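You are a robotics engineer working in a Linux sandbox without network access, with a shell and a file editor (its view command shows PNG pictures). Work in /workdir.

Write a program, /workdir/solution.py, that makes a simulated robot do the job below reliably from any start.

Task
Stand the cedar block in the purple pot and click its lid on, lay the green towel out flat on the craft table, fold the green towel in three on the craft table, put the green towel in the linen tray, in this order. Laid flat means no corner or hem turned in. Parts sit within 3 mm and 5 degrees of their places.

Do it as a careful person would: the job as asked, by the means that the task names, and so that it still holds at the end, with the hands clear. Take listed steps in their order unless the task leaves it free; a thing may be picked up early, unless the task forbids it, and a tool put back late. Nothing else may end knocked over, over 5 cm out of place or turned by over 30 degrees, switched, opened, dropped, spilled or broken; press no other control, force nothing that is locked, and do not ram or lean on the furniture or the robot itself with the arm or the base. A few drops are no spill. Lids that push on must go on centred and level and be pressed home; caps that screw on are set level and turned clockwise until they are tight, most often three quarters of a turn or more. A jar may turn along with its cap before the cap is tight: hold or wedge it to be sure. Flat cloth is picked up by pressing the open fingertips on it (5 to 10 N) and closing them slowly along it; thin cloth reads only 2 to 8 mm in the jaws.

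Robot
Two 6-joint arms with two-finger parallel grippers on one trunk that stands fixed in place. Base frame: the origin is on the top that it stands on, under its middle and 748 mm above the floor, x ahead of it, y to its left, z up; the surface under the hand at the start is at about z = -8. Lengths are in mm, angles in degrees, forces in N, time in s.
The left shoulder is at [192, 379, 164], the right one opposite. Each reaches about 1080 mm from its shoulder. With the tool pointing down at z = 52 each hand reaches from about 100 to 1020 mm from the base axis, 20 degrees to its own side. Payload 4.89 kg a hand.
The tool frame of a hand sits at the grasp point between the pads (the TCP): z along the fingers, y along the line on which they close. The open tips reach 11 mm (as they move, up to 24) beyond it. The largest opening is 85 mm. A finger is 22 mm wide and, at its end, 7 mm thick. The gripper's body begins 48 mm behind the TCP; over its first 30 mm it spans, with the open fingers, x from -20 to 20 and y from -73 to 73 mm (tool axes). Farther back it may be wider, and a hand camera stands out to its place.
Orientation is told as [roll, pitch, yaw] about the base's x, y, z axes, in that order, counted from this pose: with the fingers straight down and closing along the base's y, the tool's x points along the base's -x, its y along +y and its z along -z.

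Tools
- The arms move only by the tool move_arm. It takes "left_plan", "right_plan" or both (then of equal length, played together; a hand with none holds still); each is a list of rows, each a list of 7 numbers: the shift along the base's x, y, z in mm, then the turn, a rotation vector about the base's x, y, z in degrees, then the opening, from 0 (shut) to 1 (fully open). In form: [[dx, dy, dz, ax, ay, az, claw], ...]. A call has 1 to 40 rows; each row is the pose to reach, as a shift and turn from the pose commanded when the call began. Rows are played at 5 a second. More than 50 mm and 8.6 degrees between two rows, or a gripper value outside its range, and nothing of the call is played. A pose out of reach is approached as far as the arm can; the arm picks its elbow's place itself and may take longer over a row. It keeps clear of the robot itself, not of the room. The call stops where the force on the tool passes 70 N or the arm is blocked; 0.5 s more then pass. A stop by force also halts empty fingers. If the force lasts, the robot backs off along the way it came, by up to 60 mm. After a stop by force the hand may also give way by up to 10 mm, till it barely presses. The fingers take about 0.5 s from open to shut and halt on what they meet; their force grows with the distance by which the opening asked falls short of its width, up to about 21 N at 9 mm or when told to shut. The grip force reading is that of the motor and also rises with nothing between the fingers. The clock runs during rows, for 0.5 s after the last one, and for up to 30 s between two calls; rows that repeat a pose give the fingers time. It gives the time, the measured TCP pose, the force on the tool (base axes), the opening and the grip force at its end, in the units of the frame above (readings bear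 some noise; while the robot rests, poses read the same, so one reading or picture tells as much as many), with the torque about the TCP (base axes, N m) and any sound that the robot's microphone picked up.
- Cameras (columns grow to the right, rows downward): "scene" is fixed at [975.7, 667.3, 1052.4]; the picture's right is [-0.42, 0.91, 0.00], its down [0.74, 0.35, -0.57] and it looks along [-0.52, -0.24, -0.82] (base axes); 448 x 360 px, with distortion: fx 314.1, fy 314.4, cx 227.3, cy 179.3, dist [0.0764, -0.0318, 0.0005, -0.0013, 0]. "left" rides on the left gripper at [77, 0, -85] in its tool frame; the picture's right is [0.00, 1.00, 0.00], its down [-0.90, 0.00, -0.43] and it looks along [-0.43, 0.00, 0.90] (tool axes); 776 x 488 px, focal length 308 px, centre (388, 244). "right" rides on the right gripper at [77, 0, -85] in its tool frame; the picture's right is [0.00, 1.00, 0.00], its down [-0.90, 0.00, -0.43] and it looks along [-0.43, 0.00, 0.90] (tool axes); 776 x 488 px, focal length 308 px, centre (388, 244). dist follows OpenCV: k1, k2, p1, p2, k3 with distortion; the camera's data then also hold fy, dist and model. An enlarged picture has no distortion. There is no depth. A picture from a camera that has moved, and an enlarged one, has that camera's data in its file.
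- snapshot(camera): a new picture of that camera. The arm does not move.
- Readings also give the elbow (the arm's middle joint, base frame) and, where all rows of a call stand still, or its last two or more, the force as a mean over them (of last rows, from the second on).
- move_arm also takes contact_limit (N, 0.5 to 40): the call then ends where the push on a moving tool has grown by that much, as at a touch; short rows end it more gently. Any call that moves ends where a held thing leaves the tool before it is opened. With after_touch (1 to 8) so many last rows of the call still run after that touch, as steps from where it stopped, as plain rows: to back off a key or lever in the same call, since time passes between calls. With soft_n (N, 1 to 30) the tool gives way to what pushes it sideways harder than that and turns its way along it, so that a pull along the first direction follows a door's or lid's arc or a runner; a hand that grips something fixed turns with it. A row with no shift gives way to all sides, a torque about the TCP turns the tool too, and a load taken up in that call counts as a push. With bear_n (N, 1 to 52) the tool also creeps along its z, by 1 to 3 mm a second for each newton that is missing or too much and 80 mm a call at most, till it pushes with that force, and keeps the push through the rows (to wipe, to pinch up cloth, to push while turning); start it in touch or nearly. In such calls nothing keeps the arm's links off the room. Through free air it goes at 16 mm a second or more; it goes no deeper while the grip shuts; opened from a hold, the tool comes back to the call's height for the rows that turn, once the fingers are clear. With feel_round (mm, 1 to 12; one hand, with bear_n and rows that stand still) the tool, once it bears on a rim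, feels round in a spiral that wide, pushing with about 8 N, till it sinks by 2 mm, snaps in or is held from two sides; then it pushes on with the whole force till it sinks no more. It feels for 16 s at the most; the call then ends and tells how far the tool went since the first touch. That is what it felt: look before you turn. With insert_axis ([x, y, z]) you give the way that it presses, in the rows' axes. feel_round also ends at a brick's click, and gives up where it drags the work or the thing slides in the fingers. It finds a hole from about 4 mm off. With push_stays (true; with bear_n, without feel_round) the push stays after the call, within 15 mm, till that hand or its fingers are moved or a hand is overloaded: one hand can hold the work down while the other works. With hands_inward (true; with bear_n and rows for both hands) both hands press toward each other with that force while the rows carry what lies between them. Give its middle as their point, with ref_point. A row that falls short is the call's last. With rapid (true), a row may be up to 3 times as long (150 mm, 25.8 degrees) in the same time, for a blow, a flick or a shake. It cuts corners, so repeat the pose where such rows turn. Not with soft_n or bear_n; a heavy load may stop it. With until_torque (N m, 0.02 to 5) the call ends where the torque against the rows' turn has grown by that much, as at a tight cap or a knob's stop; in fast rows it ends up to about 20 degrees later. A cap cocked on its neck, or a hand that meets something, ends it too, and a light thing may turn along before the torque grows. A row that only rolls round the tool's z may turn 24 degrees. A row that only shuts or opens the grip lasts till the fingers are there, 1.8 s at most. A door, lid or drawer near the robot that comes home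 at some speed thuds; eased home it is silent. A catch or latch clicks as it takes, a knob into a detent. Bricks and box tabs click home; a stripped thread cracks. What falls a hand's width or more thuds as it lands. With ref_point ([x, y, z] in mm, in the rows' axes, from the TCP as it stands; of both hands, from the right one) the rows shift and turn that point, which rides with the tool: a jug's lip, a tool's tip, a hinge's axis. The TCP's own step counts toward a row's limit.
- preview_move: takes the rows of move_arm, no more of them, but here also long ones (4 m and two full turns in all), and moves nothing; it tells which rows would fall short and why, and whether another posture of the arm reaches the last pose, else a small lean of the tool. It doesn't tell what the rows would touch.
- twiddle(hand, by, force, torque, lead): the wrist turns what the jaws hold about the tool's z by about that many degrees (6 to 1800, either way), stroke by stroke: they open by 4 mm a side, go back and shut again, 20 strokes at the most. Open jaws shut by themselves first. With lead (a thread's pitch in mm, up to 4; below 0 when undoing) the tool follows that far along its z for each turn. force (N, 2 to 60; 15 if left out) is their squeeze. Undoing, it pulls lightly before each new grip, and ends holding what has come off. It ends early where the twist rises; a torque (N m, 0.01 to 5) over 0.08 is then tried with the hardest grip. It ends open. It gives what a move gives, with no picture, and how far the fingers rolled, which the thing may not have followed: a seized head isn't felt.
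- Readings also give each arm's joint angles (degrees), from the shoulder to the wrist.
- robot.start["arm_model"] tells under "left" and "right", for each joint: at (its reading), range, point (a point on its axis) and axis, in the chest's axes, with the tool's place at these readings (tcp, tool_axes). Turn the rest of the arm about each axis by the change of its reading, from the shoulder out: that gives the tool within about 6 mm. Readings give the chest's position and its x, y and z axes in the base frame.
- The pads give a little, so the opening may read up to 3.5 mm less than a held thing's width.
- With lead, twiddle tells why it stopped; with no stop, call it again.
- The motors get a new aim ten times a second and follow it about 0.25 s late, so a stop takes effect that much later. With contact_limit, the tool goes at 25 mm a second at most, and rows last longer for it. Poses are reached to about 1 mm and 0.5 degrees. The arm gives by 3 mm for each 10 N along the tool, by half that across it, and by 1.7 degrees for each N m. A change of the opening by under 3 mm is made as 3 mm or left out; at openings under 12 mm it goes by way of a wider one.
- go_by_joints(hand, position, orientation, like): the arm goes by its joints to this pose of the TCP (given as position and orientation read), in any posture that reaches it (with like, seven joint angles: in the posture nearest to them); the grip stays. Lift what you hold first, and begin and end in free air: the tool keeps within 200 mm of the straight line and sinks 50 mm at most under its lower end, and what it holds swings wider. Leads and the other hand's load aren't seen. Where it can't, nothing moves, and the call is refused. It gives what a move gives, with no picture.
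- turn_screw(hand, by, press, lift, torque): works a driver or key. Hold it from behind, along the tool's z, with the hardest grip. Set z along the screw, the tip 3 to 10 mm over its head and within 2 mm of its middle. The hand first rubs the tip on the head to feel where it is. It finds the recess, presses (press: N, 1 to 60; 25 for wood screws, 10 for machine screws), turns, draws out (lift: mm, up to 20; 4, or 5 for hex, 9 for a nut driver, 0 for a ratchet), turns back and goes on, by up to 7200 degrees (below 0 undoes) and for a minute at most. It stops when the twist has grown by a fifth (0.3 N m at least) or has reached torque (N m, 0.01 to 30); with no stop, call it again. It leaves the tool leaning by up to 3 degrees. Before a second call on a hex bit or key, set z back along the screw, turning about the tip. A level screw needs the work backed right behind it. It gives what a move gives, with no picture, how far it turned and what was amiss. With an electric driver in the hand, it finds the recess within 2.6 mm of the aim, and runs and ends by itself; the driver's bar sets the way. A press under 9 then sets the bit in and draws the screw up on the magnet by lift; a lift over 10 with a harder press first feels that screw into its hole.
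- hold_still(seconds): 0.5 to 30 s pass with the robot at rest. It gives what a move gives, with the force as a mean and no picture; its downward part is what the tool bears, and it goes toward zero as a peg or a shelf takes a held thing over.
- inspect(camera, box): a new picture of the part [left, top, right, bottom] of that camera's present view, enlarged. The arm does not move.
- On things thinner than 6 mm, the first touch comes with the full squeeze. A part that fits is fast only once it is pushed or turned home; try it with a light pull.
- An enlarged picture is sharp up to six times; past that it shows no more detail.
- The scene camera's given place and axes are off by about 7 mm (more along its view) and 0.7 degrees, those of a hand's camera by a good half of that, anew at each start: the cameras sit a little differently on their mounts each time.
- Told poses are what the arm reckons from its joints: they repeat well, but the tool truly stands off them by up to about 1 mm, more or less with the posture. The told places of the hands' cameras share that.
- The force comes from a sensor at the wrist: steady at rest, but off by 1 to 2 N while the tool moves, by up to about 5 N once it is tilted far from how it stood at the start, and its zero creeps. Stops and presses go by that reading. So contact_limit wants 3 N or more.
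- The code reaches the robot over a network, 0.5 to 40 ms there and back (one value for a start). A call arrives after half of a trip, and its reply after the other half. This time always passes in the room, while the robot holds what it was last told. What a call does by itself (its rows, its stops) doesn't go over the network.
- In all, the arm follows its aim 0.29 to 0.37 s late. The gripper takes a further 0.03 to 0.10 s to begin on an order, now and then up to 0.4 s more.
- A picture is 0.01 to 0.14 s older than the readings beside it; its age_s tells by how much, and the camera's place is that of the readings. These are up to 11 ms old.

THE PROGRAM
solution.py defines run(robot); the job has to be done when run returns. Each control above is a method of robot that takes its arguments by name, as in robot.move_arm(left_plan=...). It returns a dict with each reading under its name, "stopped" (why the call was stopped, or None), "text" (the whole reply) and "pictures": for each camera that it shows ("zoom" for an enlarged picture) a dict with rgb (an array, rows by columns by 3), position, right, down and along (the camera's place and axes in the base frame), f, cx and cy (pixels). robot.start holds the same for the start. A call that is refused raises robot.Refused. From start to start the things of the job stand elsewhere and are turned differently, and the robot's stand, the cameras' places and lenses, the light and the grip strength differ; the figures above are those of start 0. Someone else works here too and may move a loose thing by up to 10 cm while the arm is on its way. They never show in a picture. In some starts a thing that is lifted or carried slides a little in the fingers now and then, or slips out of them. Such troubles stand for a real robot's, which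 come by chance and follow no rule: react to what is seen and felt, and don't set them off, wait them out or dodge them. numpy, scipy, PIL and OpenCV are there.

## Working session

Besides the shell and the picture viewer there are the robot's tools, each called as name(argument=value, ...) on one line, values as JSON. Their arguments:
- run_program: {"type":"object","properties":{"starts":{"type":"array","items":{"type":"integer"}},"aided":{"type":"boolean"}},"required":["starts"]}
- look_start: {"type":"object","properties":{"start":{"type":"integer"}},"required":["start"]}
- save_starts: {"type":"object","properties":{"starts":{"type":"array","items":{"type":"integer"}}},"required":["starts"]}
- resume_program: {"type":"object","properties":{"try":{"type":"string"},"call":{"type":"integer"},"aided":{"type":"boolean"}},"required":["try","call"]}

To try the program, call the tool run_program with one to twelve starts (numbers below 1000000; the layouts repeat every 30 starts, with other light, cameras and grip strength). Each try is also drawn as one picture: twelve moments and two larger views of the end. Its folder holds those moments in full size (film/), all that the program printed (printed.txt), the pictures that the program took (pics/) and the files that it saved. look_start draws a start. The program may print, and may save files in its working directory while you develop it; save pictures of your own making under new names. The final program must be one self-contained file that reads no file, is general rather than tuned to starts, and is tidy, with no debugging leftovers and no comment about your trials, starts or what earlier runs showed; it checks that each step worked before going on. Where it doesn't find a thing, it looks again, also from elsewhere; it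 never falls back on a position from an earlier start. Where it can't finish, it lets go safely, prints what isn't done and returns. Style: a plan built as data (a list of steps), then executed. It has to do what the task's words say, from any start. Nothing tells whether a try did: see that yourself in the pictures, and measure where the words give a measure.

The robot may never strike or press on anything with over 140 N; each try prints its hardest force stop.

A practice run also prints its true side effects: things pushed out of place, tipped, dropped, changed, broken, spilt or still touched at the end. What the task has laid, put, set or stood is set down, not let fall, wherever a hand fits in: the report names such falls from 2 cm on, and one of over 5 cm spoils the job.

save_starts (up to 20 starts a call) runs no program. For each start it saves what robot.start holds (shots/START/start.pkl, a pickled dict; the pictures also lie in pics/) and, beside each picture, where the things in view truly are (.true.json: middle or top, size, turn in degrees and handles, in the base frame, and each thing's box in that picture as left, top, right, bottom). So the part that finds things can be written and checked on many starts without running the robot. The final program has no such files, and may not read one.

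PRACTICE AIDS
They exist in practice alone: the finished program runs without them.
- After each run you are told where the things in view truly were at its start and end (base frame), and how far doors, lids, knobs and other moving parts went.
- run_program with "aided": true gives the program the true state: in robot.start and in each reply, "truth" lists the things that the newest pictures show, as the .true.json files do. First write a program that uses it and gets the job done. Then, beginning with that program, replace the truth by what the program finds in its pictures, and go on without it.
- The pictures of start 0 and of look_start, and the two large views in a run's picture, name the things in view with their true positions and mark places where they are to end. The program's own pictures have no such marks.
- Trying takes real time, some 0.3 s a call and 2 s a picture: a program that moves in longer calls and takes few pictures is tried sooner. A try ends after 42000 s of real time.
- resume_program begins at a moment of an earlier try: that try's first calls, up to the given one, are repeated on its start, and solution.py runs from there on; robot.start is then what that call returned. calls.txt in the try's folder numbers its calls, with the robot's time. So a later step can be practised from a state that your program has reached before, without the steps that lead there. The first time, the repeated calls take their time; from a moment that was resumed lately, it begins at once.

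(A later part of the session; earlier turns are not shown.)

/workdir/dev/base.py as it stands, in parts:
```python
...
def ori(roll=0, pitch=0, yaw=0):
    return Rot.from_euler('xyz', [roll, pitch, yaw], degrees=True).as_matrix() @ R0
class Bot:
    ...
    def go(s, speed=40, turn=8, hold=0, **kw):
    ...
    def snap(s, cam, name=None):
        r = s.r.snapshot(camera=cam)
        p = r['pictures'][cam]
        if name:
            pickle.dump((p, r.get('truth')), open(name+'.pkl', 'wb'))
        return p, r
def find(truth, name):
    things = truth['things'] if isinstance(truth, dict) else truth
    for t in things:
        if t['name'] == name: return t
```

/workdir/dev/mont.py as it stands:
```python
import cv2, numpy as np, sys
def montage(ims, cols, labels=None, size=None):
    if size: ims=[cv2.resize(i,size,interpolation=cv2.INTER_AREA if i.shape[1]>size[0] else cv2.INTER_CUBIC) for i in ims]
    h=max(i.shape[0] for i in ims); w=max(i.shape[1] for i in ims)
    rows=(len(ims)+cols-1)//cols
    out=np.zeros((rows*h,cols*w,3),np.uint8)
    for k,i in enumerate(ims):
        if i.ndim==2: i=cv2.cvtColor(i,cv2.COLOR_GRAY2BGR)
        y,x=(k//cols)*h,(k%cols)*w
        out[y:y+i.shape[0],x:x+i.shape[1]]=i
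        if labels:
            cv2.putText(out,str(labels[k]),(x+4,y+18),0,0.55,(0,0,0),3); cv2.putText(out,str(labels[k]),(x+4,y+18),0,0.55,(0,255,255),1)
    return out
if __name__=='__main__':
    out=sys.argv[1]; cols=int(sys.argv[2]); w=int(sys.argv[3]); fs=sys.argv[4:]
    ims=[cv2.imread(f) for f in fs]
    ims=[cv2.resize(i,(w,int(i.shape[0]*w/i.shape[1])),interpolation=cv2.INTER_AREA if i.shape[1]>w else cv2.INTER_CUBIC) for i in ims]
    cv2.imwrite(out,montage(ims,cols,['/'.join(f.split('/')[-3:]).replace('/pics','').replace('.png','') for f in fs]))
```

View /workdir/view/a.png

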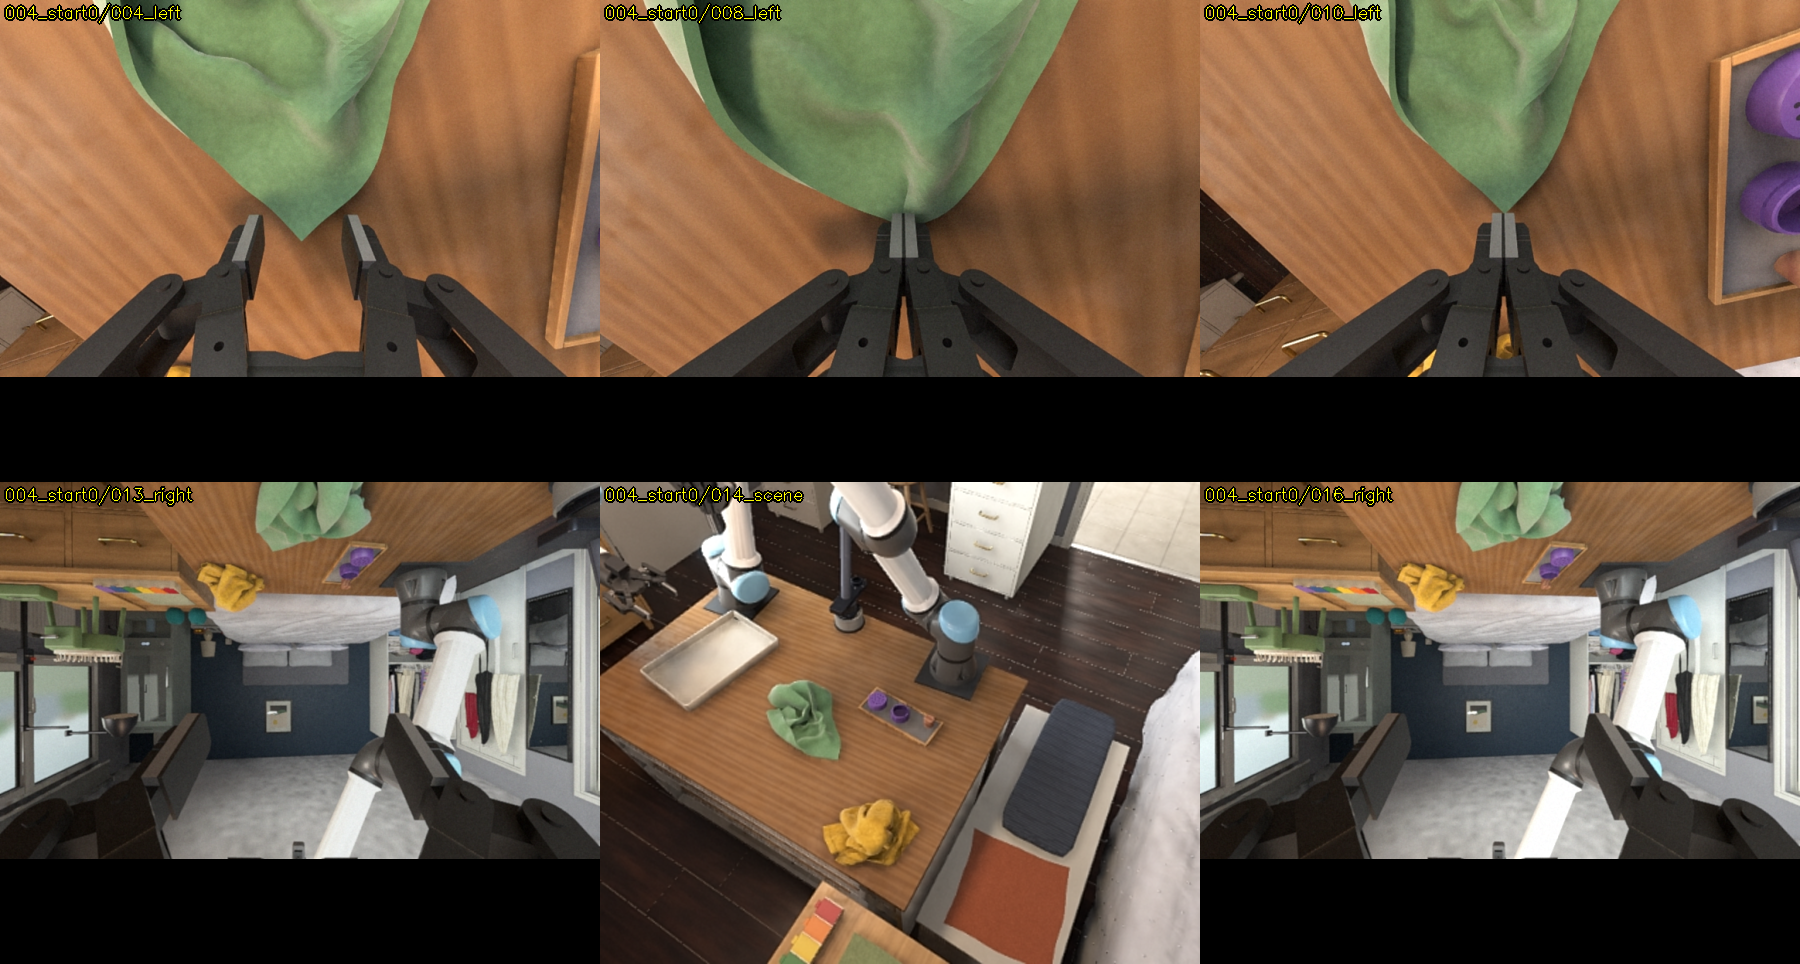

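```bash
cd /workdir; cat > dev/p2.py <<'EOF'
def run(robot):
    b = Bot(robot)
    T = robot.start['truth']
    key = int(find(T, 'moth guard pot')['centre'][1])
    inset, op, across, n = {340:(45,0.5,1,8), 307:(35,0.5,0,8), 321:(50,0.8,1,10), 300:(25,0.8,0,10)}[key]
    print('variant', inset, op, across, n)
    tw = find(T, 'green towel'); c = np.array(tw['centre']); oc = np.array(tw['own_corners'])
    k = np.argmax(np.linalg.norm(oc - c, axis=1)); p = oc[k]; d = (c - p)[:2]; d /= np.linalg.norm(d)
    zt = find(T, 'linen tray')['foot_top_z'][0]
    g = p[:2] + inset*d
    yaw = (math.degrees(math.atan2(d[1], d[0])) + 90*across) % 180 - 90
    t0 = time.time()
    def tt(tag):
        t = find(b.last['truth'], 'green towel')
        print(tag, round(time.time()-t0), b.last['t'], b.last['left_position'], b.last['left_opening'], b.last['left_contact_force'], t and (t['own_corners'], t['lies_open']))
    r = b.go(left=([480, 400, 300], ori(), 1), right=([450, -300, 300], ori(), 1))
    b.go(left=([*g, 40], ori(0, 0, yaw), op)); b.snap('left')
    b.go(left=([*g, zt+5], None, None), contact_limit=5, speed=5); tt('touch')
    b.last = robot.move_arm(left_plan=[[0,0,0,0,0,0,op*(1-i/(n-1))] for i in range(n)], bear_n=7); b.claw['left']=0; tt('pinch')
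    b.go(left=([*g, 100], None, None), speed=25); tt('lift'); b.snap('left')
    b.go(left=([400, 120, 620], ori(), None), right=([400, -250, 330], ori(0, 115, -90), 1)); tt('up')
    p, r = b.snap('right')
    b.last = robot.hold_still(seconds=2); tt('e')
EOF
cat dev/base.py dev/p2.py > solution.py
```

```text
(no output)
```

run_program(starts=[0,3,6,8], aided=true)

```text
start 0: the program ran to its end; ended at 25 s after 10 calls; force stops 0; side effects: none; picture: runs/005_start0/film.png
truly, at the start (base frame, mm): moth guard pot middle [304.0, 340.0, 11.0], turned -100.0 degrees; cedar block middle [297.0, 432.0, 13.0], turned 81.0 degrees; vented lid middle [289.0, 257.0, 10.0], turned -100.0 degrees; green towel middle [413.0, 57.0, 15.0], its own corners [[349.0, 11.0, -5.0], [403.0, -55.0, -5.0], [434.0, -18.0, -1.0], [513.0, 234.0, 5.0]], 28% lying open; linen top [349.0, -316.0, -2.0], turned -104.0 degrees; linen tray middle [349.0, -316.0, 10.0], turned -104.0 degrees
truly, at the end (base frame, mm): moth guard pot middle [304.0, 340.0, 11.0], turned -100.0 degrees; cedar block middle [297.0, 432.0, 13.0], turned 81.0 degrees; vented lid middle [289.0, 257.0, 10.0], turned -100.0 degrees; green towel middle [414.0, 59.0, 14.0], its own corners [[349.0, 11.0, -5.0], [403.0, -55.0, -5.0], [434.0, -5.0, 1.0], [517.0, 243.0, 1.0]], 30% lying open; linen top [349.0, -316.0, -2.0], turned -104.0 degrees; linen tray middle [349.0, -316.0, 10.0], turned -104.0 degrees
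truly, parts that move: bead organiser red lid turns from 0 (shut) to 110 (open) degrees: -0 at the start, -0 to -0 on the way, -0 at the end
variant 45 0.5 1 8
touch 12 8.4 [492.0, 194.6, 18.7] 42.5 [-0.4, 0.3, 1.8] ([[349.0, 11.0, -5.0], [403.0, -55.0, -5.0], [434.0, -17.0, -1.0], [513.0, 234.0, 1.0]], 0.28)
pinch 51 16.6 [492.0, 194.5, 20.1] 0.0 [-0.4, 0.7, 7.3] ([[349.0, 11.0, -5.0], [403.0, -55.0, -5.0], [434.0, -5.0, 1.0], [517.0, 234.0, 2.0]], 0.28)
lift 56 18.9 [490.5, 194.2, 97.5] 0.0 [0.4, 0.5, -0.4] ([[349.0, 11.0, -5.0], [403.0, -55.0, -5.0], [434.0, -5.0, 1.0], [517.0, 243.0, 1.0]], 0.3)
up 62 22.9 [399.1, 120.1, 619.3] 0.0 [0.1, 0.9, -0.8] ([[349.0, 11.0, -5.0], [403.0, -55.0, -5.0], [434.0, -5.0, 1.0], [517.0, 243.0, 1.0]], 0.3)
e 66 25.5 [399.3, 120.2, 619.2] 0.0 [0.4, 0.7, -0.9] ([[349.0, 11.0, -5.0], [403.0, -55.0, -5.0], [434.0, -5.0, 1.0], [517.0, 243.0, 1.0]], 0.3)

start 3: the program ran to its end; ended at 24 s after 10 calls; force stops 0; side effects: wj towel is still touched; picture: runs/005_start3/film.png
truly, at the start (base frame, mm): moth guard pot middle [267.0, 307.0, 9.0], turned -88.0 degrees; cedar block middle [237.0, 392.0, 11.0], turned -21.0 degrees; vented lid middle [270.0, 222.0, 8.0], turned -88.0 degrees; green towel middle [369.0, 46.0, 12.0], its own corners [[309.0, 3.0, -7.0], [364.0, -64.0, -7.0], [389.0, -29.0, 15.0], [481.0, 213.0, 6.0]], 30% lying open; linen top [469.0, -348.0, -4.0], turned -86.0 degrees; linen tray middle [469.0, -348.0, 8.0], turned -86.0 degrees; beige project tray middle [530.0, 7.0, -137.0], turned -87.0 degrees
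truly, at the end (base frame, mm): moth guard pot middle [267.0, 307.0, 9.0], turned -88.0 degrees; cedar block middle [237.0, 392.0, 11.0], turned -21.0 degrees; vented lid middle [270.0, 222.0, 8.0], turned -88.0 degrees; green towel middle [386.0, 116.0, 333.0], its own corners [[389.0, 213.0, 165.0], [388.0, 49.0, 64.0], [424.0, 84.0, 352.0], [388.0, 130.0, 580.0]], 12% lying open; craft table top [315.0, -3.0, -10.0], turned -87.0 degrees; linen top [469.0, -348.0, -4.0], turned -86.0 degrees; linen tray middle [469.0, -348.0, 8.0], turned -86.0 degrees
truly, parts that move: bead organiser red lid turns from 0 (shut) to 110 (open) degrees: -0 at the start, -0 to -0 on the way, -0 at the end; bead organiser orange lid turns from 0 (shut) to 110 (open) degrees: -0 at the start, -0 to -0 on the way, -0 at the end
variant 35 0.5 0 8
touch 13 7.7 [462.6, 184.3, 16.5] 42.4 [-0.3, 0.0, 2.5] ([[309.0, 3.0, -7.0], [364.0, -64.0, -7.0], [389.0, -29.0, 15.0], [481.0, 216.0, -8.0]], 0.3)
pinch 54 16.0 [462.4, 184.3, 17.8] 5.1 [-1.9, -0.5, 7.0] ([[309.0, 3.0, -7.0], [364.0, -64.0, -7.0], [396.0, -20.0, 9.0], [469.0, 201.0, -8.0]], 0.3)
lift 61 17.4 [460.9, 184.1, 97.0] 5.1 [0.0, -0.2, -0.2] ([[309.0, 3.0, -7.0], [364.0, -64.0, -7.0], [420.0, -28.0, -2.0], [461.0, 195.0, 57.0]], 0.31)
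up 79 21.6 [399.8, 120.0, 620.3] 5.1 [0.2, -0.6, -0.5] ([[386.0, 203.0, 163.0], [384.0, 37.0, 65.0], [402.0, 69.0, 356.0], [388.0, 129.0, 580.0]], 0.12)
e 87 24.1 [399.6, 119.9, 620.8] 5.1 [0.5, -0.5, -0.4] ([[388.0, 212.0, 165.0], [387.0, 48.0, 64.0], [424.0, 84.0, 352.0], [388.0, 130.0, 580.0]], 0.12)

start 6: the program ran to its end; ended at 24 s after 10 calls; force stops 0; side effects: wj towel is still touched; picture: runs/005_start6/film.png
truly, at the start (base frame, mm): moth guard pot middle [238.0, 321.0, 12.0], turned -79.0 degrees; cedar block middle [194.0, 405.0, 14.0], turned 12.0 degrees; vented lid middle [254.0, 238.0, 10.0], turned -79.0 degrees; green towel middle [351.0, 89.0, 15.0], its own corners [[285.0, 50.0, -5.0], [331.0, -19.0, -5.0], [451.0, -25.0, 20.0], [466.0, 258.0, 8.0]], 34% lying open; linen top [422.0, -323.0, -1.0], turned -80.0 degrees; linen tray middle [422.0, -323.0, 10.0], turned -80.0 degrees; beige project tray middle [535.0, 29.0, -134.0], turned -86.0 degrees
truly, at the end (base frame, mm): moth guard pot middle [238.0, 321.0, 12.0], turned -79.0 degrees; cedar block middle [194.0, 405.0, 14.0], turned 12.0 degrees; vented lid middle [254.0, 238.0, 10.0], turned -79.0 degrees; green towel middle [388.0, 124.0, 343.0], its own corners [[473.0, 139.0, 163.0], [316.0, 141.0, 75.0], [466.0, 179.0, 369.0], [445.0, 137.0, 598.0]], 13% lying open; linen top [422.0, -323.0, -1.0], turned -80.0 degrees; linen tray middle [422.0, -323.0, 10.0], turned -80.0 degrees
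truly, parts that move: bead organiser red lid turns from 0 (shut) to 110 (open) degrees: -0 at the start, -0 to -0 on the way, -0 at the end; bead organiser orange lid turns from 0 (shut) to 110 (open) degrees: -0 at the start, -0 to -0 on the way, -0 at the end
variant 50 0.8 1 10
touch 11 8.2 [438.7, 216.8, 13.2] 68.4 [0.8, -0.3, 2.8] ([[285.0, 50.0, -5.0], [331.0, -19.0, -5.0], [451.0, -25.0, 20.0], [465.0, 261.0, -1.0]], 0.34)
pinch 53 16.3 [439.5, 216.3, 19.9] 6.8 [0.8, -1.5, 6.3] ([[285.0, 50.0, -5.0], [331.0, -19.0, -4.0], [480.0, -5.0, 21.0], [468.0, 256.0, 0.0]], 0.31)
lift 60 17.7 [437.0, 216.9, 97.4] 6.5 [-0.3, 0.2, -0.7] ([[285.0, 50.0, -5.0], [331.0, -19.0, -4.0], [505.0, 19.0, 15.0], [453.0, 262.0, 69.0]], 0.31)
up 78 21.8 [400.0, 120.2, 620.4] 4.0 [0.5, -0.1, -1.1] ([[464.0, 99.0, 162.0], [318.0, 127.0, 76.0], [458.0, 168.0, 364.0], [445.0, 137.0, 598.0]], 0.12)
e 88 24.4 [399.7, 120.4, 620.2] 4.0 [0.3, 0.3, -0.8] ([[473.0, 137.0, 163.0], [316.0, 142.0, 75.0], [466.0, 178.0, 369.0], [445.0, 137.0, 598.0]], 0.13)

start 8: the program ran to its end; ended at 23 s after 10 calls; force stops 0; side effects: wj towel is still touched; picture: runs/005_start8/film.png
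truly, at the start (base frame, mm): moth guard pot middle [301.0, 300.0, 18.0], turned 160.0 degrees; cedar block middle [331.0, 378.0, 20.0], turned -101.0 degrees; vented lid middle [300.0, 216.0, 16.0], turned -101.0 degrees; green towel middle [379.0, 53.0, 21.0], its own corners [[302.0, 38.0, 1.0], [323.0, -43.0, 1.0], [424.0, -93.0, 27.0], [554.0, 159.0, 14.0]], 34% lying open; craft table top [330.0, -20.0, -1.0], turned -96.0 degrees; linen top [335.0, -395.0, 5.0], turned -86.0 degrees; little grey board middle [316.0, 300.0, 4.0], turned -101.0 degrees; linen tray middle [335.0, -395.0, 16.0], turned -86.0 degrees; small yellow t-shirt middle [664.0, 385.0, 30.0], its own corners (two of the hem, then the upper outer ends) [[585.0, 389.0, 0.0], [657.0, 389.0, 0.0], [702.0, 282.0, 0.0], [618.0, 467.0, 0.0]], the middle of its top edge [745.0, 353.0, 4.0], 21% lying open; sock organiser middle [543.0, -44.0, -112.0], turned -96.0 degrees; beige project tray middle [543.0, -44.0, -128.0], turned -96.0 degrees
truly, at the end (base frame, mm): moth guard pot middle [301.0, 300.0, 18.0], turned 160.0 degrees; cedar block middle [331.0, 378.0, 20.0], turned -101.0 degrees; vented lid middle [300.0, 216.0, 16.0], turned -101.0 degrees; green towel middle [397.0, 118.0, 339.0], its own corners [[338.0, 198.0, 158.0], [424.0, 67.0, 69.0], [442.0, 69.0, 369.0], [402.0, 122.0, 611.0]], 12% lying open; craft table top [330.0, -20.0, -1.0], turned -96.0 degrees; linen top [335.0, -395.0, 5.0], turned -86.0 degrees; linen tray middle [335.0, -395.0, 16.0], turned -86.0 degrees
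truly, parts that move: bead organiser red lid turns from 0 (shut) to 110 (open) degrees: -0 at the start, -0 to -0 on the way, -0 at the end
variant 25 0.8 0 10
touch 9 6.6 [532.9, 146.4, 19.4] 68.4 [0.1, 0.3, 2.8] ([[302.0, 38.0, 1.0], [323.0, -43.0, 1.0], [424.0, -93.0, 27.0], [554.0, 159.0, 14.0]], 0.34)
pinch 42 14.9 [532.7, 145.6, 26.3] 7.2 [-1.2, 0.8, 6.7] ([[302.0, 38.0, 1.0], [322.0, -43.0, 1.0], [440.0, -90.0, 18.0], [536.0, 144.0, 17.0]], 0.35)
lift 48 16.1 [532.8, 146.2, 98.1] 7.2 [-0.7, -0.4, 0.0] ([[302.0, 38.0, 1.0], [322.0, -43.0, 2.0], [470.0, -82.0, 1.0], [536.0, 144.0, 89.0]], 0.35)
up 67 20.2 [399.4, 120.4, 618.7] 7.2 [-0.6, 0.3, -0.9] ([[341.0, 197.0, 157.0], [398.0, 39.0, 70.0], [450.0, 66.0, 368.0], [402.0, 122.0, 610.0]], 0.13)
e 77 22.7 [399.5, 120.3, 619.7] 7.2 [-0.3, 0.2, -0.7] ([[340.0, 197.0, 158.0], [424.0, 65.0, 69.0], [442.0, 69.0, 369.0], [402.0, 122.0, 611.0]], 0.12)
```

```bash
cd /workdir; python3 dev/mont.py view/a.png 3 600 $(for s in 3 6 8; do ls runs/005_start$s/pics/*.png | tail -n +4 | head -3; done)
```

```text
(no output)
```

View /workdir/view/a.png

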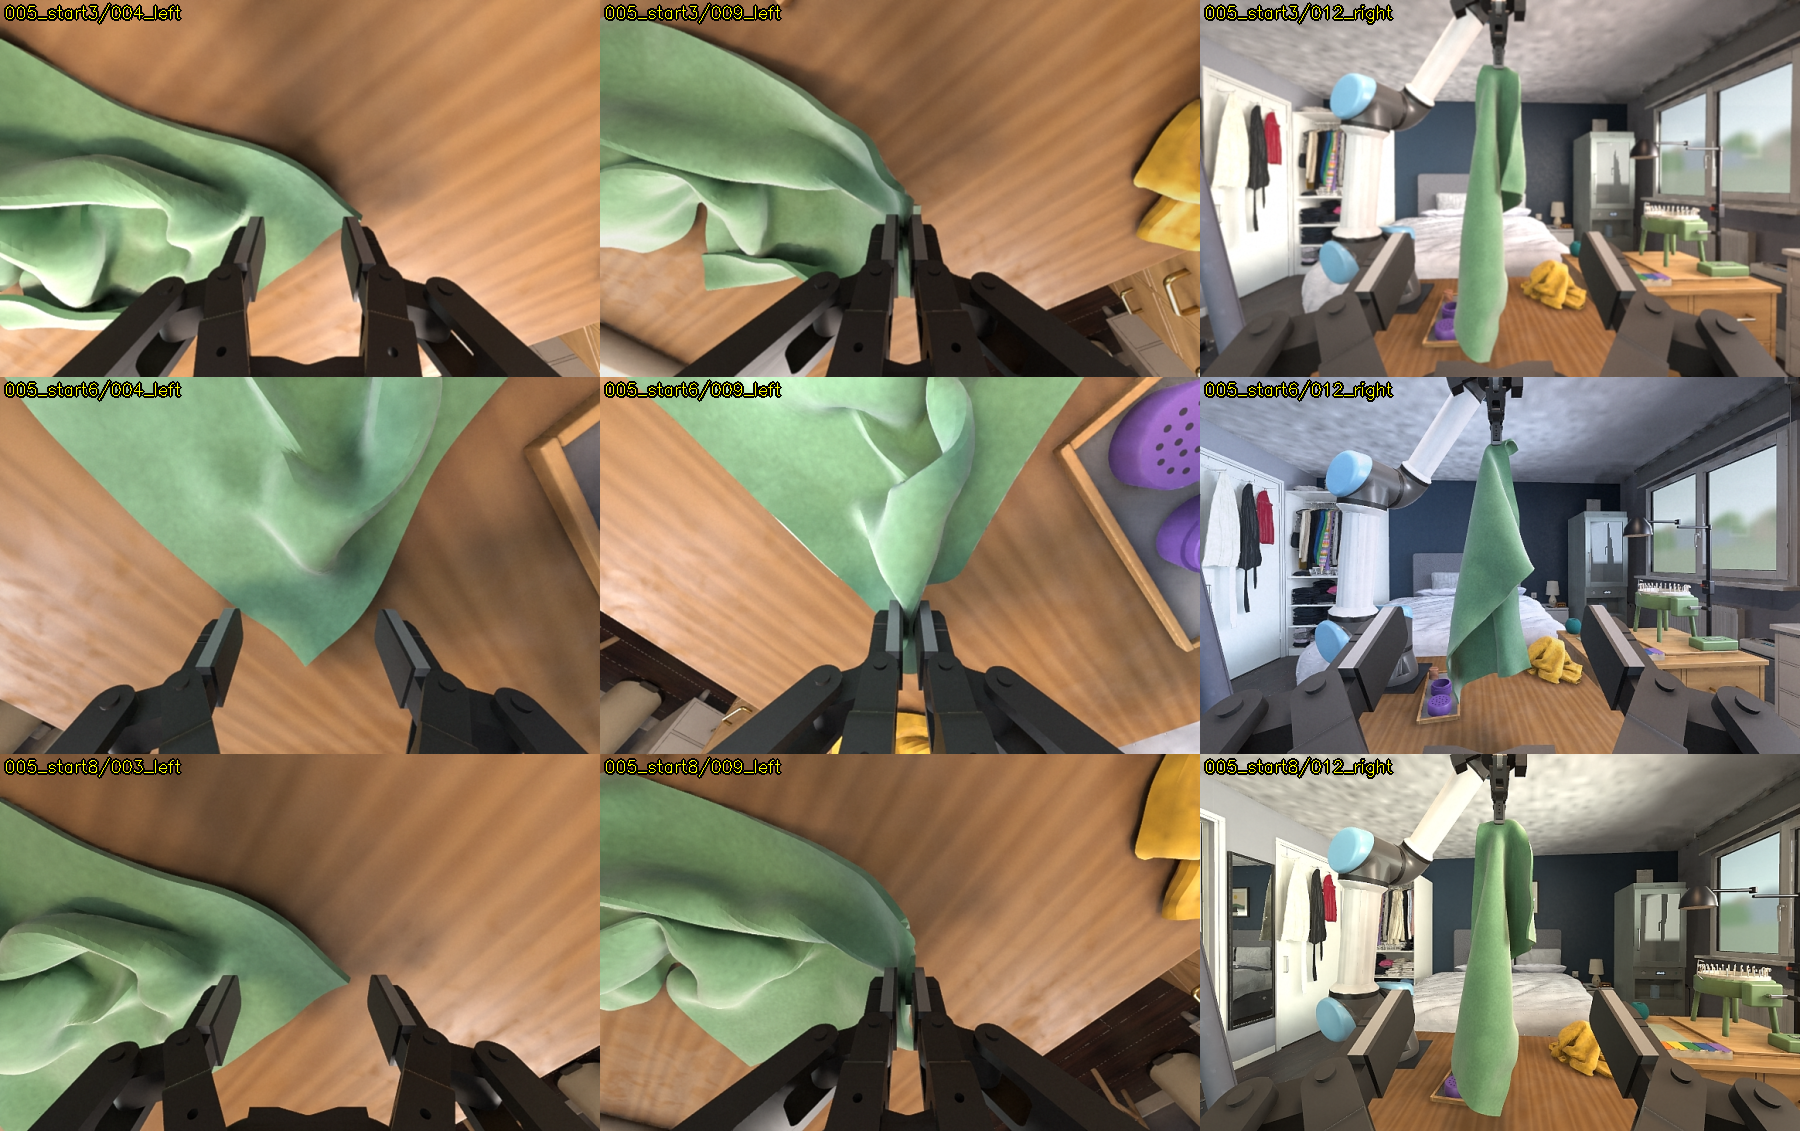

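```bash
cd /workdir; cat > dev/base.py <<'EOF'
import math, time, pickle, json
import numpy as np, cv2
from scipy.spatial.transform import Rotation as Rot
R0 = np.diag([-1.0, 1.0, -1.0])
HANDS = ('left', 'right')
T0 = time.time()
def log(*a):
    with open('log.txt', 'a') as f: print(int(time.time()-T0), *a, file=f)
def ori(roll=0, pitch=0, yaw=0):
    return Rot.from_euler('xyz', [roll, pitch, yaw], degrees=True).as_matrix() @ R0
def unit(v):
    v = np.array(v, float); return v/np.linalg.norm(v)
def ang(v): return math.degrees(math.atan2(v[1], v[0]))
def lean(R, toward, deg):
    """tool's top leans toward this horizontal direction"""
    d = unit(toward[:2])
    return Rot.from_rotvec(np.radians(deg)*np.array([-d[1], d[0], 0])).as_matrix() @ R
class Bot:
    def __init__(s, robot):
        s.r = robot; s.last = robot.start
        if 'left_opening' not in s.last: s.last = robot.hold_still(seconds=0.5)
        s.claw = {h: (min(1, s.last[h+'_opening']/85) if s.last[h+'_opening'] > 24 else 0.0) for h in HANDS}
    def pos(s, h): return np.array(s.last[h+'_position'], float)
    def rot(s, h): return ori(*s.last[h+'_orientation'])
    def towel(s):
        return find(s.last['truth'], 'green towel')
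    def show(s, tag=''):
        l = s.last; t = s.towel()
        log(tag, 't', l['t'], (l['stopped'] or '')[:70], ' | '.join(f"{h[0]} {l[h+'_position']} F{l[h+'_contact_force']} op {l[h+'_opening']}" for h in HANDS))
        if t: log('      ', np.array(t['own_corners']).astype(int).tolist(), t['lies_open'], t['top_z'], {k: v for k, v in t.items() if k not in ('name','centre','corners','own_corners','lies_open','top_z')})
    def path(s, ways, speed=40, turn=8, hold=0, **kw):
        """ways: list of {hand: (p, R, claw)}"""
        hands = sorted({h for w in ways for h in w})
        cur = {h: (s.pos(h), s.rot(h), s.claw[h]) for h in hands}
        seq = []
        for w in ways:
            nxt = {h: tuple(c if v is None else v for v, c in zip(w.get(h, (None,)*3), cur[h])) for h in hands}
            d = {h: (np.array(nxt[h][0], float)-cur[h][0], Rot.from_matrix(nxt[h][1] @ cur[h][1].T).as_rotvec(degrees=True)) for h in hands}
            n = max(1, *[math.ceil(max(np.linalg.norm(a)/speed, np.linalg.norm(b)/turn)) for a, b in d.values()])
            for i in range(1, n+1):
                u = i/n
                seq.append({h: (cur[h][0]+u*d[h][0], Rot.from_rotvec(u*d[h][1], degrees=True).as_matrix() @ cur[h][1], cur[h][2]+u*(nxt[h][2]-cur[h][2])) for h in hands})
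            cur = seq[-1]
        seq += [seq[-1]]*hold
        while seq:
            part, seq = seq[:40], seq[40:]
            plans = {h+'_plan': [[*map(float, q[h][0]-s.pos(h)), *map(float, Rot.from_matrix(q[h][1] @ s.rot(h).T).as_rotvec(degrees=True)), float(np.clip(q[h][2],0,1))] for q in part] for h in hands}
            s.last = s.r.move_arm(**plans, **kw)
            for h in hands: s.claw[h] = part[-1][h][2]
            if s.last['stopped']: break
        return s.last
    def go(s, **kw):
        return s.path([{h: kw.pop(h) for h in HANDS if h in kw}], **kw)
    def snap(s, cam, name=None):
        r = s.r.snapshot(camera=cam)
        p = r['pictures'][cam]
        if 'truth' in r: s.last['truth'] = r['truth']
        if name: pickle.dump((p, r.get('truth')), open(name+'.pkl', 'wb'))
        return p, r
    def pinch(s, tg, zt, op=0.6, n=4, force=7, hover=60):
        """tg: {hand: (xy, R)}"""
        s.path([{h: ([*g, zt+hover], R, op) for h, (g, R) in tg.items()}, {h: ([*g, zt+31], R, op) for h, (g, R) in tg.items()}])
        s.path([{h: ([*g, zt+25], R, op) for h, (g, R) in tg.items()}], speed=5)
        s.last = s.r.move_arm(**{h+'_plan': [[0,0,0,0,0,0,op]]*2+[[0,0,0,0,0,0,op*(1-(i+1)/n)] for i in range(n)] for h in tg}, bear_n=force)
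        for h in tg: s.claw[h] = 0
        s.show('pinch')
def find(truth, name):
    things = truth['things'] if isinstance(truth, dict) else truth
    for t in things:
        if t['name'] == name: return t
def near(a, ref, period=180):
    return (a-ref+period/2) % period - period/2 + ref
EOF
cat > dev/p3.py <<'EOF'
def run(robot):
    b = Bot(robot)
    T = robot.start['truth']
    tw = find(T, 'green towel'); c = np.array(tw['centre']); oc = np.array(tw['own_corners'])
    tray = find(T, 'linen tray'); zt = tray['foot_top_z'][0]
    y0 = (tray['centre'][1]+130 + find(T, 'vented lid')['centre'][1]-45)/2
    p = oc[3]; d = unit((c - p)[:2])
    b.go(left=([480, 400, 300], ori(), 1), right=([450, -300, 300], ori(), 1))
    b.pinch({'left': (p[:2]+20*d, ori(0, 0, near(ang(d)+90, 0)))}, zt, op=0.7)
    yawA = near(ang(d)+90, 0)
    b.path([{'left': ([*c[:2], 300], None, None)}, {'left': ([300, y0+50, 620], None, None)}], speed=30)
    # lay in a line toward the far left
    s = np.array([250, y0-60]); u = unit([1, 0.6])
    R = ori(0, 0, yawA + near(ang(u)-ang(-d), 0, 360))
    b.path([{'left': ([*s, 620], R, None)}], speed=20); b.show('hang')
    b.path([{'left': ([*(s+20*u), 560], None, None)}, {'left': ([*(s+450*u), 200], None, None)}], speed=25); b.show('line')
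    b.go(right=([330, y0-60, 330], ori(0, 10, 60), 1)); b.snap('right', 'line'); b.snap('scene')
    oc = np.array(b.towel()['own_corners']); p = oc[1]; d = unit((b.pos('left')-p)[:2])
    yawC = near(ang(d)+90, -45)
    b.pinch({'right': (p[:2]+20*d, ori(0, 0, yawC))}, zt, op=0.7)
    b.path([{'right': (b.pos('right')+[30, 20, 200], None, None)}, {'left': ([520, y0+260, 330], ori(), None), 'right': ([520, y0-160, 330], ori(), None)}], speed=30); b.show('both')
    b.go(left=([520, y0+330, 330], ori(), None), right=([520, y0-230, 330], ori(), None), speed=5, contact_limit=3); b.show('taut'); b.snap('scene')
    l, r = b.pos('left'), b.pos('right')
    l[1] -= 3; r[1] += 3
    b.path([{'left': ([640, l[1], 300], None, None), 'right': ([640, r[1], 300], None, None)}], speed=20)
    b.path([{'left': ([620, l[1], 250], None, None), 'right': ([620, r[1], 250], None, None)}, {'left': ([400, l[1], 60], None, None), 'right': ([400, r[1], 60], None, None)}], speed=20); b.show('laid'); b.snap('scene')
    b.go(right=(None, None, 0.6)); b.go(right=(b.pos('right')+[0,0,100], None, 1))
    b.go(right=([480, y0-60, 350], ori(0, 10, 90), 1)); b.snap('right', 'diag'); b.show('end')
EOF
cat dev/base.py dev/p3.py > solution.py
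```

```text
(no output)
```

run_program(starts=[8,7,15,27], aided=true)

```text
start 8: the program ran to its end; ended at 57 s after 23 calls; force stops 0; side effects: wj towel is still touched; picture: runs/006_start8/film.png
truly, at the start (base frame, mm): moth guard pot middle [301.0, 300.0, 18.0], turned 160.0 degrees; cedar block middle [331.0, 378.0, 20.0], turned -101.0 degrees; vented lid middle [300.0, 216.0, 16.0], turned -101.0 degrees; green towel middle [379.0, 53.0, 21.0], its own corners [[302.0, 38.0, 1.0], [323.0, -43.0, 1.0], [424.0, -93.0, 27.0], [554.0, 159.0, 14.0]], 34% lying open; craft table top [330.0, -20.0, -1.0], turned -96.0 degrees; linen top [335.0, -395.0, 5.0], turned -86.0 degrees; little grey board middle [316.0, 300.0, 4.0], turned -101.0 degrees; linen tray middle [335.0, -395.0, 16.0], turned -86.0 degrees; small yellow t-shirt middle [664.0, 385.0, 30.0], its own corners (two of the hem, then the upper outer ends) [[585.0, 389.0, 0.0], [657.0, 389.0, 0.0], [702.0, 282.0, 0.0], [618.0, 467.0, 0.0]], the middle of its top edge [745.0, 353.0, 4.0], 21% lying open; sock organiser middle [543.0, -44.0, -112.0], turned -96.0 degrees; beige project tray middle [543.0, -44.0, -128.0], turned -96.0 degrees
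truly, at the end (base frame, mm): moth guard pot middle [301.0, 300.0, 18.0], turned 160.0 degrees; cedar block middle [331.0, 378.0, 20.0], turned -101.0 degrees; vented lid middle [300.0, 216.0, 16.0], turned -101.0 degrees; green towel middle [425.0, 10.0, 8.0], its own corners [[435.0, -151.0, 7.0], [429.0, -264.0, 6.0], [622.0, 143.0, 1.0], [406.0, 264.0, 56.0]], 64% lying open; craft table top [330.0, -20.0, -1.0], turned -96.0 degrees; linen top [335.0, -395.0, 5.0], turned -86.0 degrees; little grey board middle [316.0, 300.0, 4.0], turned -101.0 degrees; small yellow t-shirt middle [664.0, 385.0, 30.0], its own corners (two of the hem, then the upper outer ends) [[585.0, 389.0, 0.0], [657.0, 389.0, 0.0], [702.0, 282.0, 0.0], [618.0, 467.0, 0.0]], the middle of its top edge [745.0, 353.0, 4.0], 21% lying open; pink sock roll middle [694.0, 201.0, -107.0], turned 104.0 degrees; white sock roll middle [703.0, 286.0, -107.0], turned 151.0 degrees; blue sock roll middle [685.0, 117.0, -107.0], turned 57.0 degrees; sock organiser middle [543.0, -44.0, -112.0], turned -96.0 degrees; beige project tray middle [543.0, -44.0, -128.0], turned -96.0 degrees
truly, parts that move: bead organiser red lid turns from 0 (shut) to 110 (open) degrees: -0 at the start, -0 to -0 on the way, -0 at the end; bead organiser orange lid turns from 0 (shut) to 110 (open) degrees: -0 at the start, -0 to -0 on the way, -0 at the end; bead organiser yellow lid turns from 0 (shut) to 110 (open) degrees: -0 at the start, -0 to -0 on the way, -0 at the end

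start 7: the program ran to its end; ended at 55 s after 23 calls; force stops 0; side effects: wj towel is still touched; picture: runs/006_start7/film.png
truly, at the start (base frame, mm): moth guard pot middle [284.0, 289.0, 12.0], turned -96.0 degrees; cedar block middle [293.0, 368.0, 14.0], turned -96.0 degrees; vented lid middle [275.0, 204.0, 11.0], turned -96.0 degrees; green towel middle [401.0, 43.0, 18.0], its own corners [[333.0, 5.0, -4.0], [376.0, -70.0, -4.0], [363.0, -36.0, 52.0], [488.0, 208.0, 12.0]], 24% lying open; craft table top [323.0, -33.0, -7.0], turned -97.0 degrees; linen top [322.0, -397.0, -1.0], turned -95.0 degrees; small yellow t-shirt middle [662.0, 368.0, 25.0], its own corners (two of the hem, then the upper outer ends) [[583.0, 374.0, -5.0], [656.0, 373.0, -5.0], [699.0, 264.0, -6.0], [617.0, 451.0, -6.0]], the middle of its top edge [743.0, 336.0, -2.0], 21% lying open; bead organiser red lid middle [866.0, 362.0, 39.0], turned to -0.0 degrees (shut 0.0, open 110.0); bead organiser orange lid middle [906.0, 358.0, 39.0], turned to -0.0 degrees (shut 0.0, open 110.0); bead organiser yellow lid middle [945.0, 353.0, 39.0], turned to -0.0 degrees (shut 0.0, open 110.0); little grey board middle [284.0, 289.0, -1.0], turned -96.0 degrees; bead organiser middle [965.0, 352.0, 25.0], turned -7.0 degrees; linen tray middle [322.0, -397.0, 11.0], turned -95.0 degrees; bead organiser green lid middle [984.0, 348.0, 39.0], turned to -0.0 degrees (shut 0.0, open 110.0)
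truly, at the end (base frame, mm): moth guard pot middle [284.0, 289.0, 12.0], turned -96.0 degrees; cedar block middle [293.0, 368.0, 14.0], turned -96.0 degrees; vented lid middle [275.0, 204.0, 11.0], turned -96.0 degrees; green towel middle [439.0, 6.0, 3.0], its own corners [[616.0, -120.0, 2.0], [358.0, -261.0, -4.0], [578.0, 108.0, -4.0], [405.0, 257.0, 43.0]], 59% lying open; craft table top [323.0, -33.0, -7.0], turned -97.0 degrees; linen top [322.0, -397.0, -1.0], turned -95.0 degrees; little grey board middle [284.0, 289.0, -1.0], turned -96.0 degrees; small yellow t-shirt middle [662.0, 368.0, 25.0], its own corners (two of the hem, then the upper outer ends) [[583.0, 374.0, -5.0], [656.0, 373.0, -5.0], [699.0, 264.0, -6.0], [617.0, 451.0, -6.0]], the middle of its top edge [743.0, 336.0, -2.0], 21% lying open; beige project tray middle [536.0, -59.0, -134.0], turned -97.0 degrees
truly, parts that move: bead organiser red lid turns from 0 (shut) to 110 (open) degrees: -0 at the start, -0 to -0 on the way, -0 at the end; bead organiser orange lid turns from 0 (shut) to 110 (open) degrees: -0 at the start, -0 to -0 on the way, -0 at the end; bead organiser yellow lid turns from 0 (shut) to 110 (open) degrees: -0 at the start, -0 to -0 on the way, -0 at the end; bead organiser green lid turns from 0 (shut) to 110 (open) degrees: -0 at the start, -0 to -0 on the way, -0 at the end

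start 15: the program ran to its end; ended at 61 s after 23 calls; force stops 0; side effects: wj towel is still touched; picture: runs/006_start15/film.png
truly, at the start (base frame, mm): moth guard pot middle [277.0, 295.0, 12.0], turned -174.0 degrees; cedar block middle [282.0, 363.0, 14.0], turned -90.0 degrees; vented lid middle [281.0, 198.0, 11.0], turned -90.0 degrees; green towel middle [406.0, 35.0, 14.0], its own corners [[354.0, -20.0, -4.0], [419.0, -78.0, -4.0], [447.0, -25.0, -2.0], [470.0, 234.0, 7.0]], 31% lying open; linen top [535.0, -358.0, -1.0], turned -84.0 degrees; small yellow t-shirt middle [602.0, 432.0, 25.0], its own corners (two of the hem, then the upper outer ends) [[524.0, 422.0, -5.0], [595.0, 435.0, -5.0], [659.0, 338.0, -6.0], [541.0, 505.0, -6.0]], the middle of its top edge [687.0, 416.0, -2.0], 21% lying open; linen tray middle [535.0, -358.0, 11.0], turned -84.0 degrees; sock organiser middle [564.0, -11.0, -118.0], turned -85.0 degrees; bead organiser red lid middle [803.0, 467.0, 39.0], turned to -0.0 degrees (shut 0.0, open 110.0); little grey board middle [281.0, 283.0, -1.0], turned -90.0 degrees
truly, at the end (base frame, mm): moth guard pot middle [277.0, 295.0, 12.0], turned -174.0 degrees; cedar block middle [282.0, 363.0, 14.0], turned -90.0 degrees; vented lid middle [281.0, 198.0, 11.0], turned -90.0 degrees; green towel middle [423.0, 25.0, 1.0], its own corners [[503.0, -120.0, 0.0], [397.0, -246.0, 2.0], [620.0, 143.0, -4.0], [399.0, 288.0, 57.0]], 64% lying open; craft table top [350.0, -29.0, -7.0], turned -85.0 degrees; linen top [535.0, -358.0, -1.0], turned -84.0 degrees; little grey board middle [281.0, 283.0, -1.0], turned -90.0 degrees; small yellow t-shirt middle [602.0, 432.0, 25.0], its own corners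 (two of the hem, then the upper outer ends) [[524.0, 422.0, -5.0], [595.0, 435.0, -5.0], [659.0, 338.0, -6.0], [541.0, 505.0, -6.0]], the middle of its top edge [687.0, 416.0, -2.0], 21% lying open; white sock roll middle [660.0, 342.0, -113.0], turned 162.0 degrees; pink sock roll middle [666.0, 258.0, -113.0], turned 115.0 degrees; blue sock roll middle [673.0, 173.0, -113.0], turned 68.0 degrees; sock organiser middle [564.0, -11.0, -118.0], turned -85.0 degrees; beige project tray middle [564.0, -11.0, -134.0], turned -85.0 degrees; linen tray middle [535.0, -358.0, 11.0], turned -84.0 degrees; bead organiser red lid middle [803.0, 467.0, 39.0], turned to -0.0 degrees (shut 0.0, open 110.0)
truly, parts that move: bead organiser red lid turns from 0 (shut) to 110 (open) degrees: -0 at the start, -0 to -0 on the way, -0 at the end; bead organiser orange lid turns from 0 (shut) to 110 (open) degrees: -0 at the start, -0 to -0 on the way, -0 at the end; bead organiser yellow lid turns from 0 (shut) to 110 (open) degrees: -0 at the start, -0 to -0 on the way, -0 at the end; bead organiser green lid turns from 0 (shut) to 110 (open) degrees: -0 at the start, -0 to -0 on the way, -0 at the end

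start 27: the program ran to its end; ended at 58 s after 23 calls; force stops 0; side effects: wj towel is still touched; picture: runs/006_start27/film.png
truly, at the start (base frame, mm): moth guard pot middle [221.0, 228.0, 14.0], turned -89.0 degrees; cedar block middle [220.0, 308.0, 16.0], turned -89.0 degrees; vented lid middle [222.0, 143.0, 12.0], turned -89.0 degrees; green towel middle [372.0, -54.0, 17.0], its own corners [[315.0, -104.0, -2.0], [373.0, -165.0, -2.0], [486.0, -155.0, 16.0], [463.0, 129.0, 8.0]], 34% lying open; linen top [402.0, -451.0, 1.0], turned -106.0 degrees; small yellow t-shirt middle [605.0, 336.0, 27.0], its own corners (two of the hem, then the upper outer ends) [[526.0, 332.0, -4.0], [598.0, 340.0, -4.0], [653.0, 237.0, -4.0], [551.0, 414.0, -4.0]], the middle of its top edge [689.0, 312.0, 0.0], 21% lying open; linen tray middle [402.0, -451.0, 12.0], turned -106.0 degrees; sock organiser middle [527.0, -103.0, -116.0], turned -91.0 degrees; bead organiser red lid middle [808.0, 353.0, 41.0], turned to -0.0 degrees (shut 0.0, open 110.0)
truly, at the end (base frame, mm): moth guard pot middle [221.0, 228.0, 14.0], turned -89.0 degrees; cedar block middle [220.0, 308.0, 16.0], turned -89.0 degrees; vented lid middle [222.0, 143.0, 12.0], turned -89.0 degrees; green towel middle [420.0, -33.0, 4.0], its own corners [[550.0, -166.0, -1.0], [357.0, -294.0, 7.0], [605.0, 65.0, -2.0], [398.0, 211.0, 48.0]], 60% lying open; craft table top [312.0, -100.0, -5.0], turned -91.0 degrees; linen top [402.0, -451.0, 1.0], turned -106.0 degrees; little grey board middle [221.0, 228.0, 0.0], turned -89.0 degrees; small yellow t-shirt middle [605.0, 336.0, 27.0], its own corners (two of the hem, then the upper outer ends) [[526.0, 332.0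, -4.0], [598.0, 340.0, -4.0], [653.0, 237.0, -4.0], [551.0, 414.0, -4.0]], the middle of its top edge [689.0, 312.0, 0.0], 21% lying open; white sock roll middle [654.0, 241.0, -111.0], turned 156.0 degrees; pink sock roll middle [653.0, 156.0, -111.0], turned 109.0 degrees; blue sock roll middle [652.0, 71.0, -111.0], turned 62.0 degrees; sock organiser middle [527.0, -103.0, -116.0], turned -91.0 degrees; beige project tray middle [527.0, -103.0, -132.0], turned -91.0 degrees; bead organiser red lid middle [808.0, 353.0, 41.0], turned to -0.0 degrees (shut 0.0, open 110.0)
truly, parts that move: bead organiser red lid turns from 0 (shut) to 110 (open) degrees: -0 at the start, -0 to -0 on the way, -0 at the end; bead organiser orange lid turns from 0 (shut) to 110 (open) degrees: -0 at the start, -0 to -0 on the way, -0 at the end; bead organiser yellow lid turns from 0 (shut) to 110 (open) degrees: -0 at the start, -0 to -0 on the way, -0 at the end; bead organiser green lid turns from 0 (shut) to 110 (open) degrees: -0 at the start, -0 to -0 on the way, -0 at the end; bead organiser blue lid turns from 0 (shut) to 110 (open) degrees: -0 at the start, -0 to -0 on the way, -0 at the end
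```

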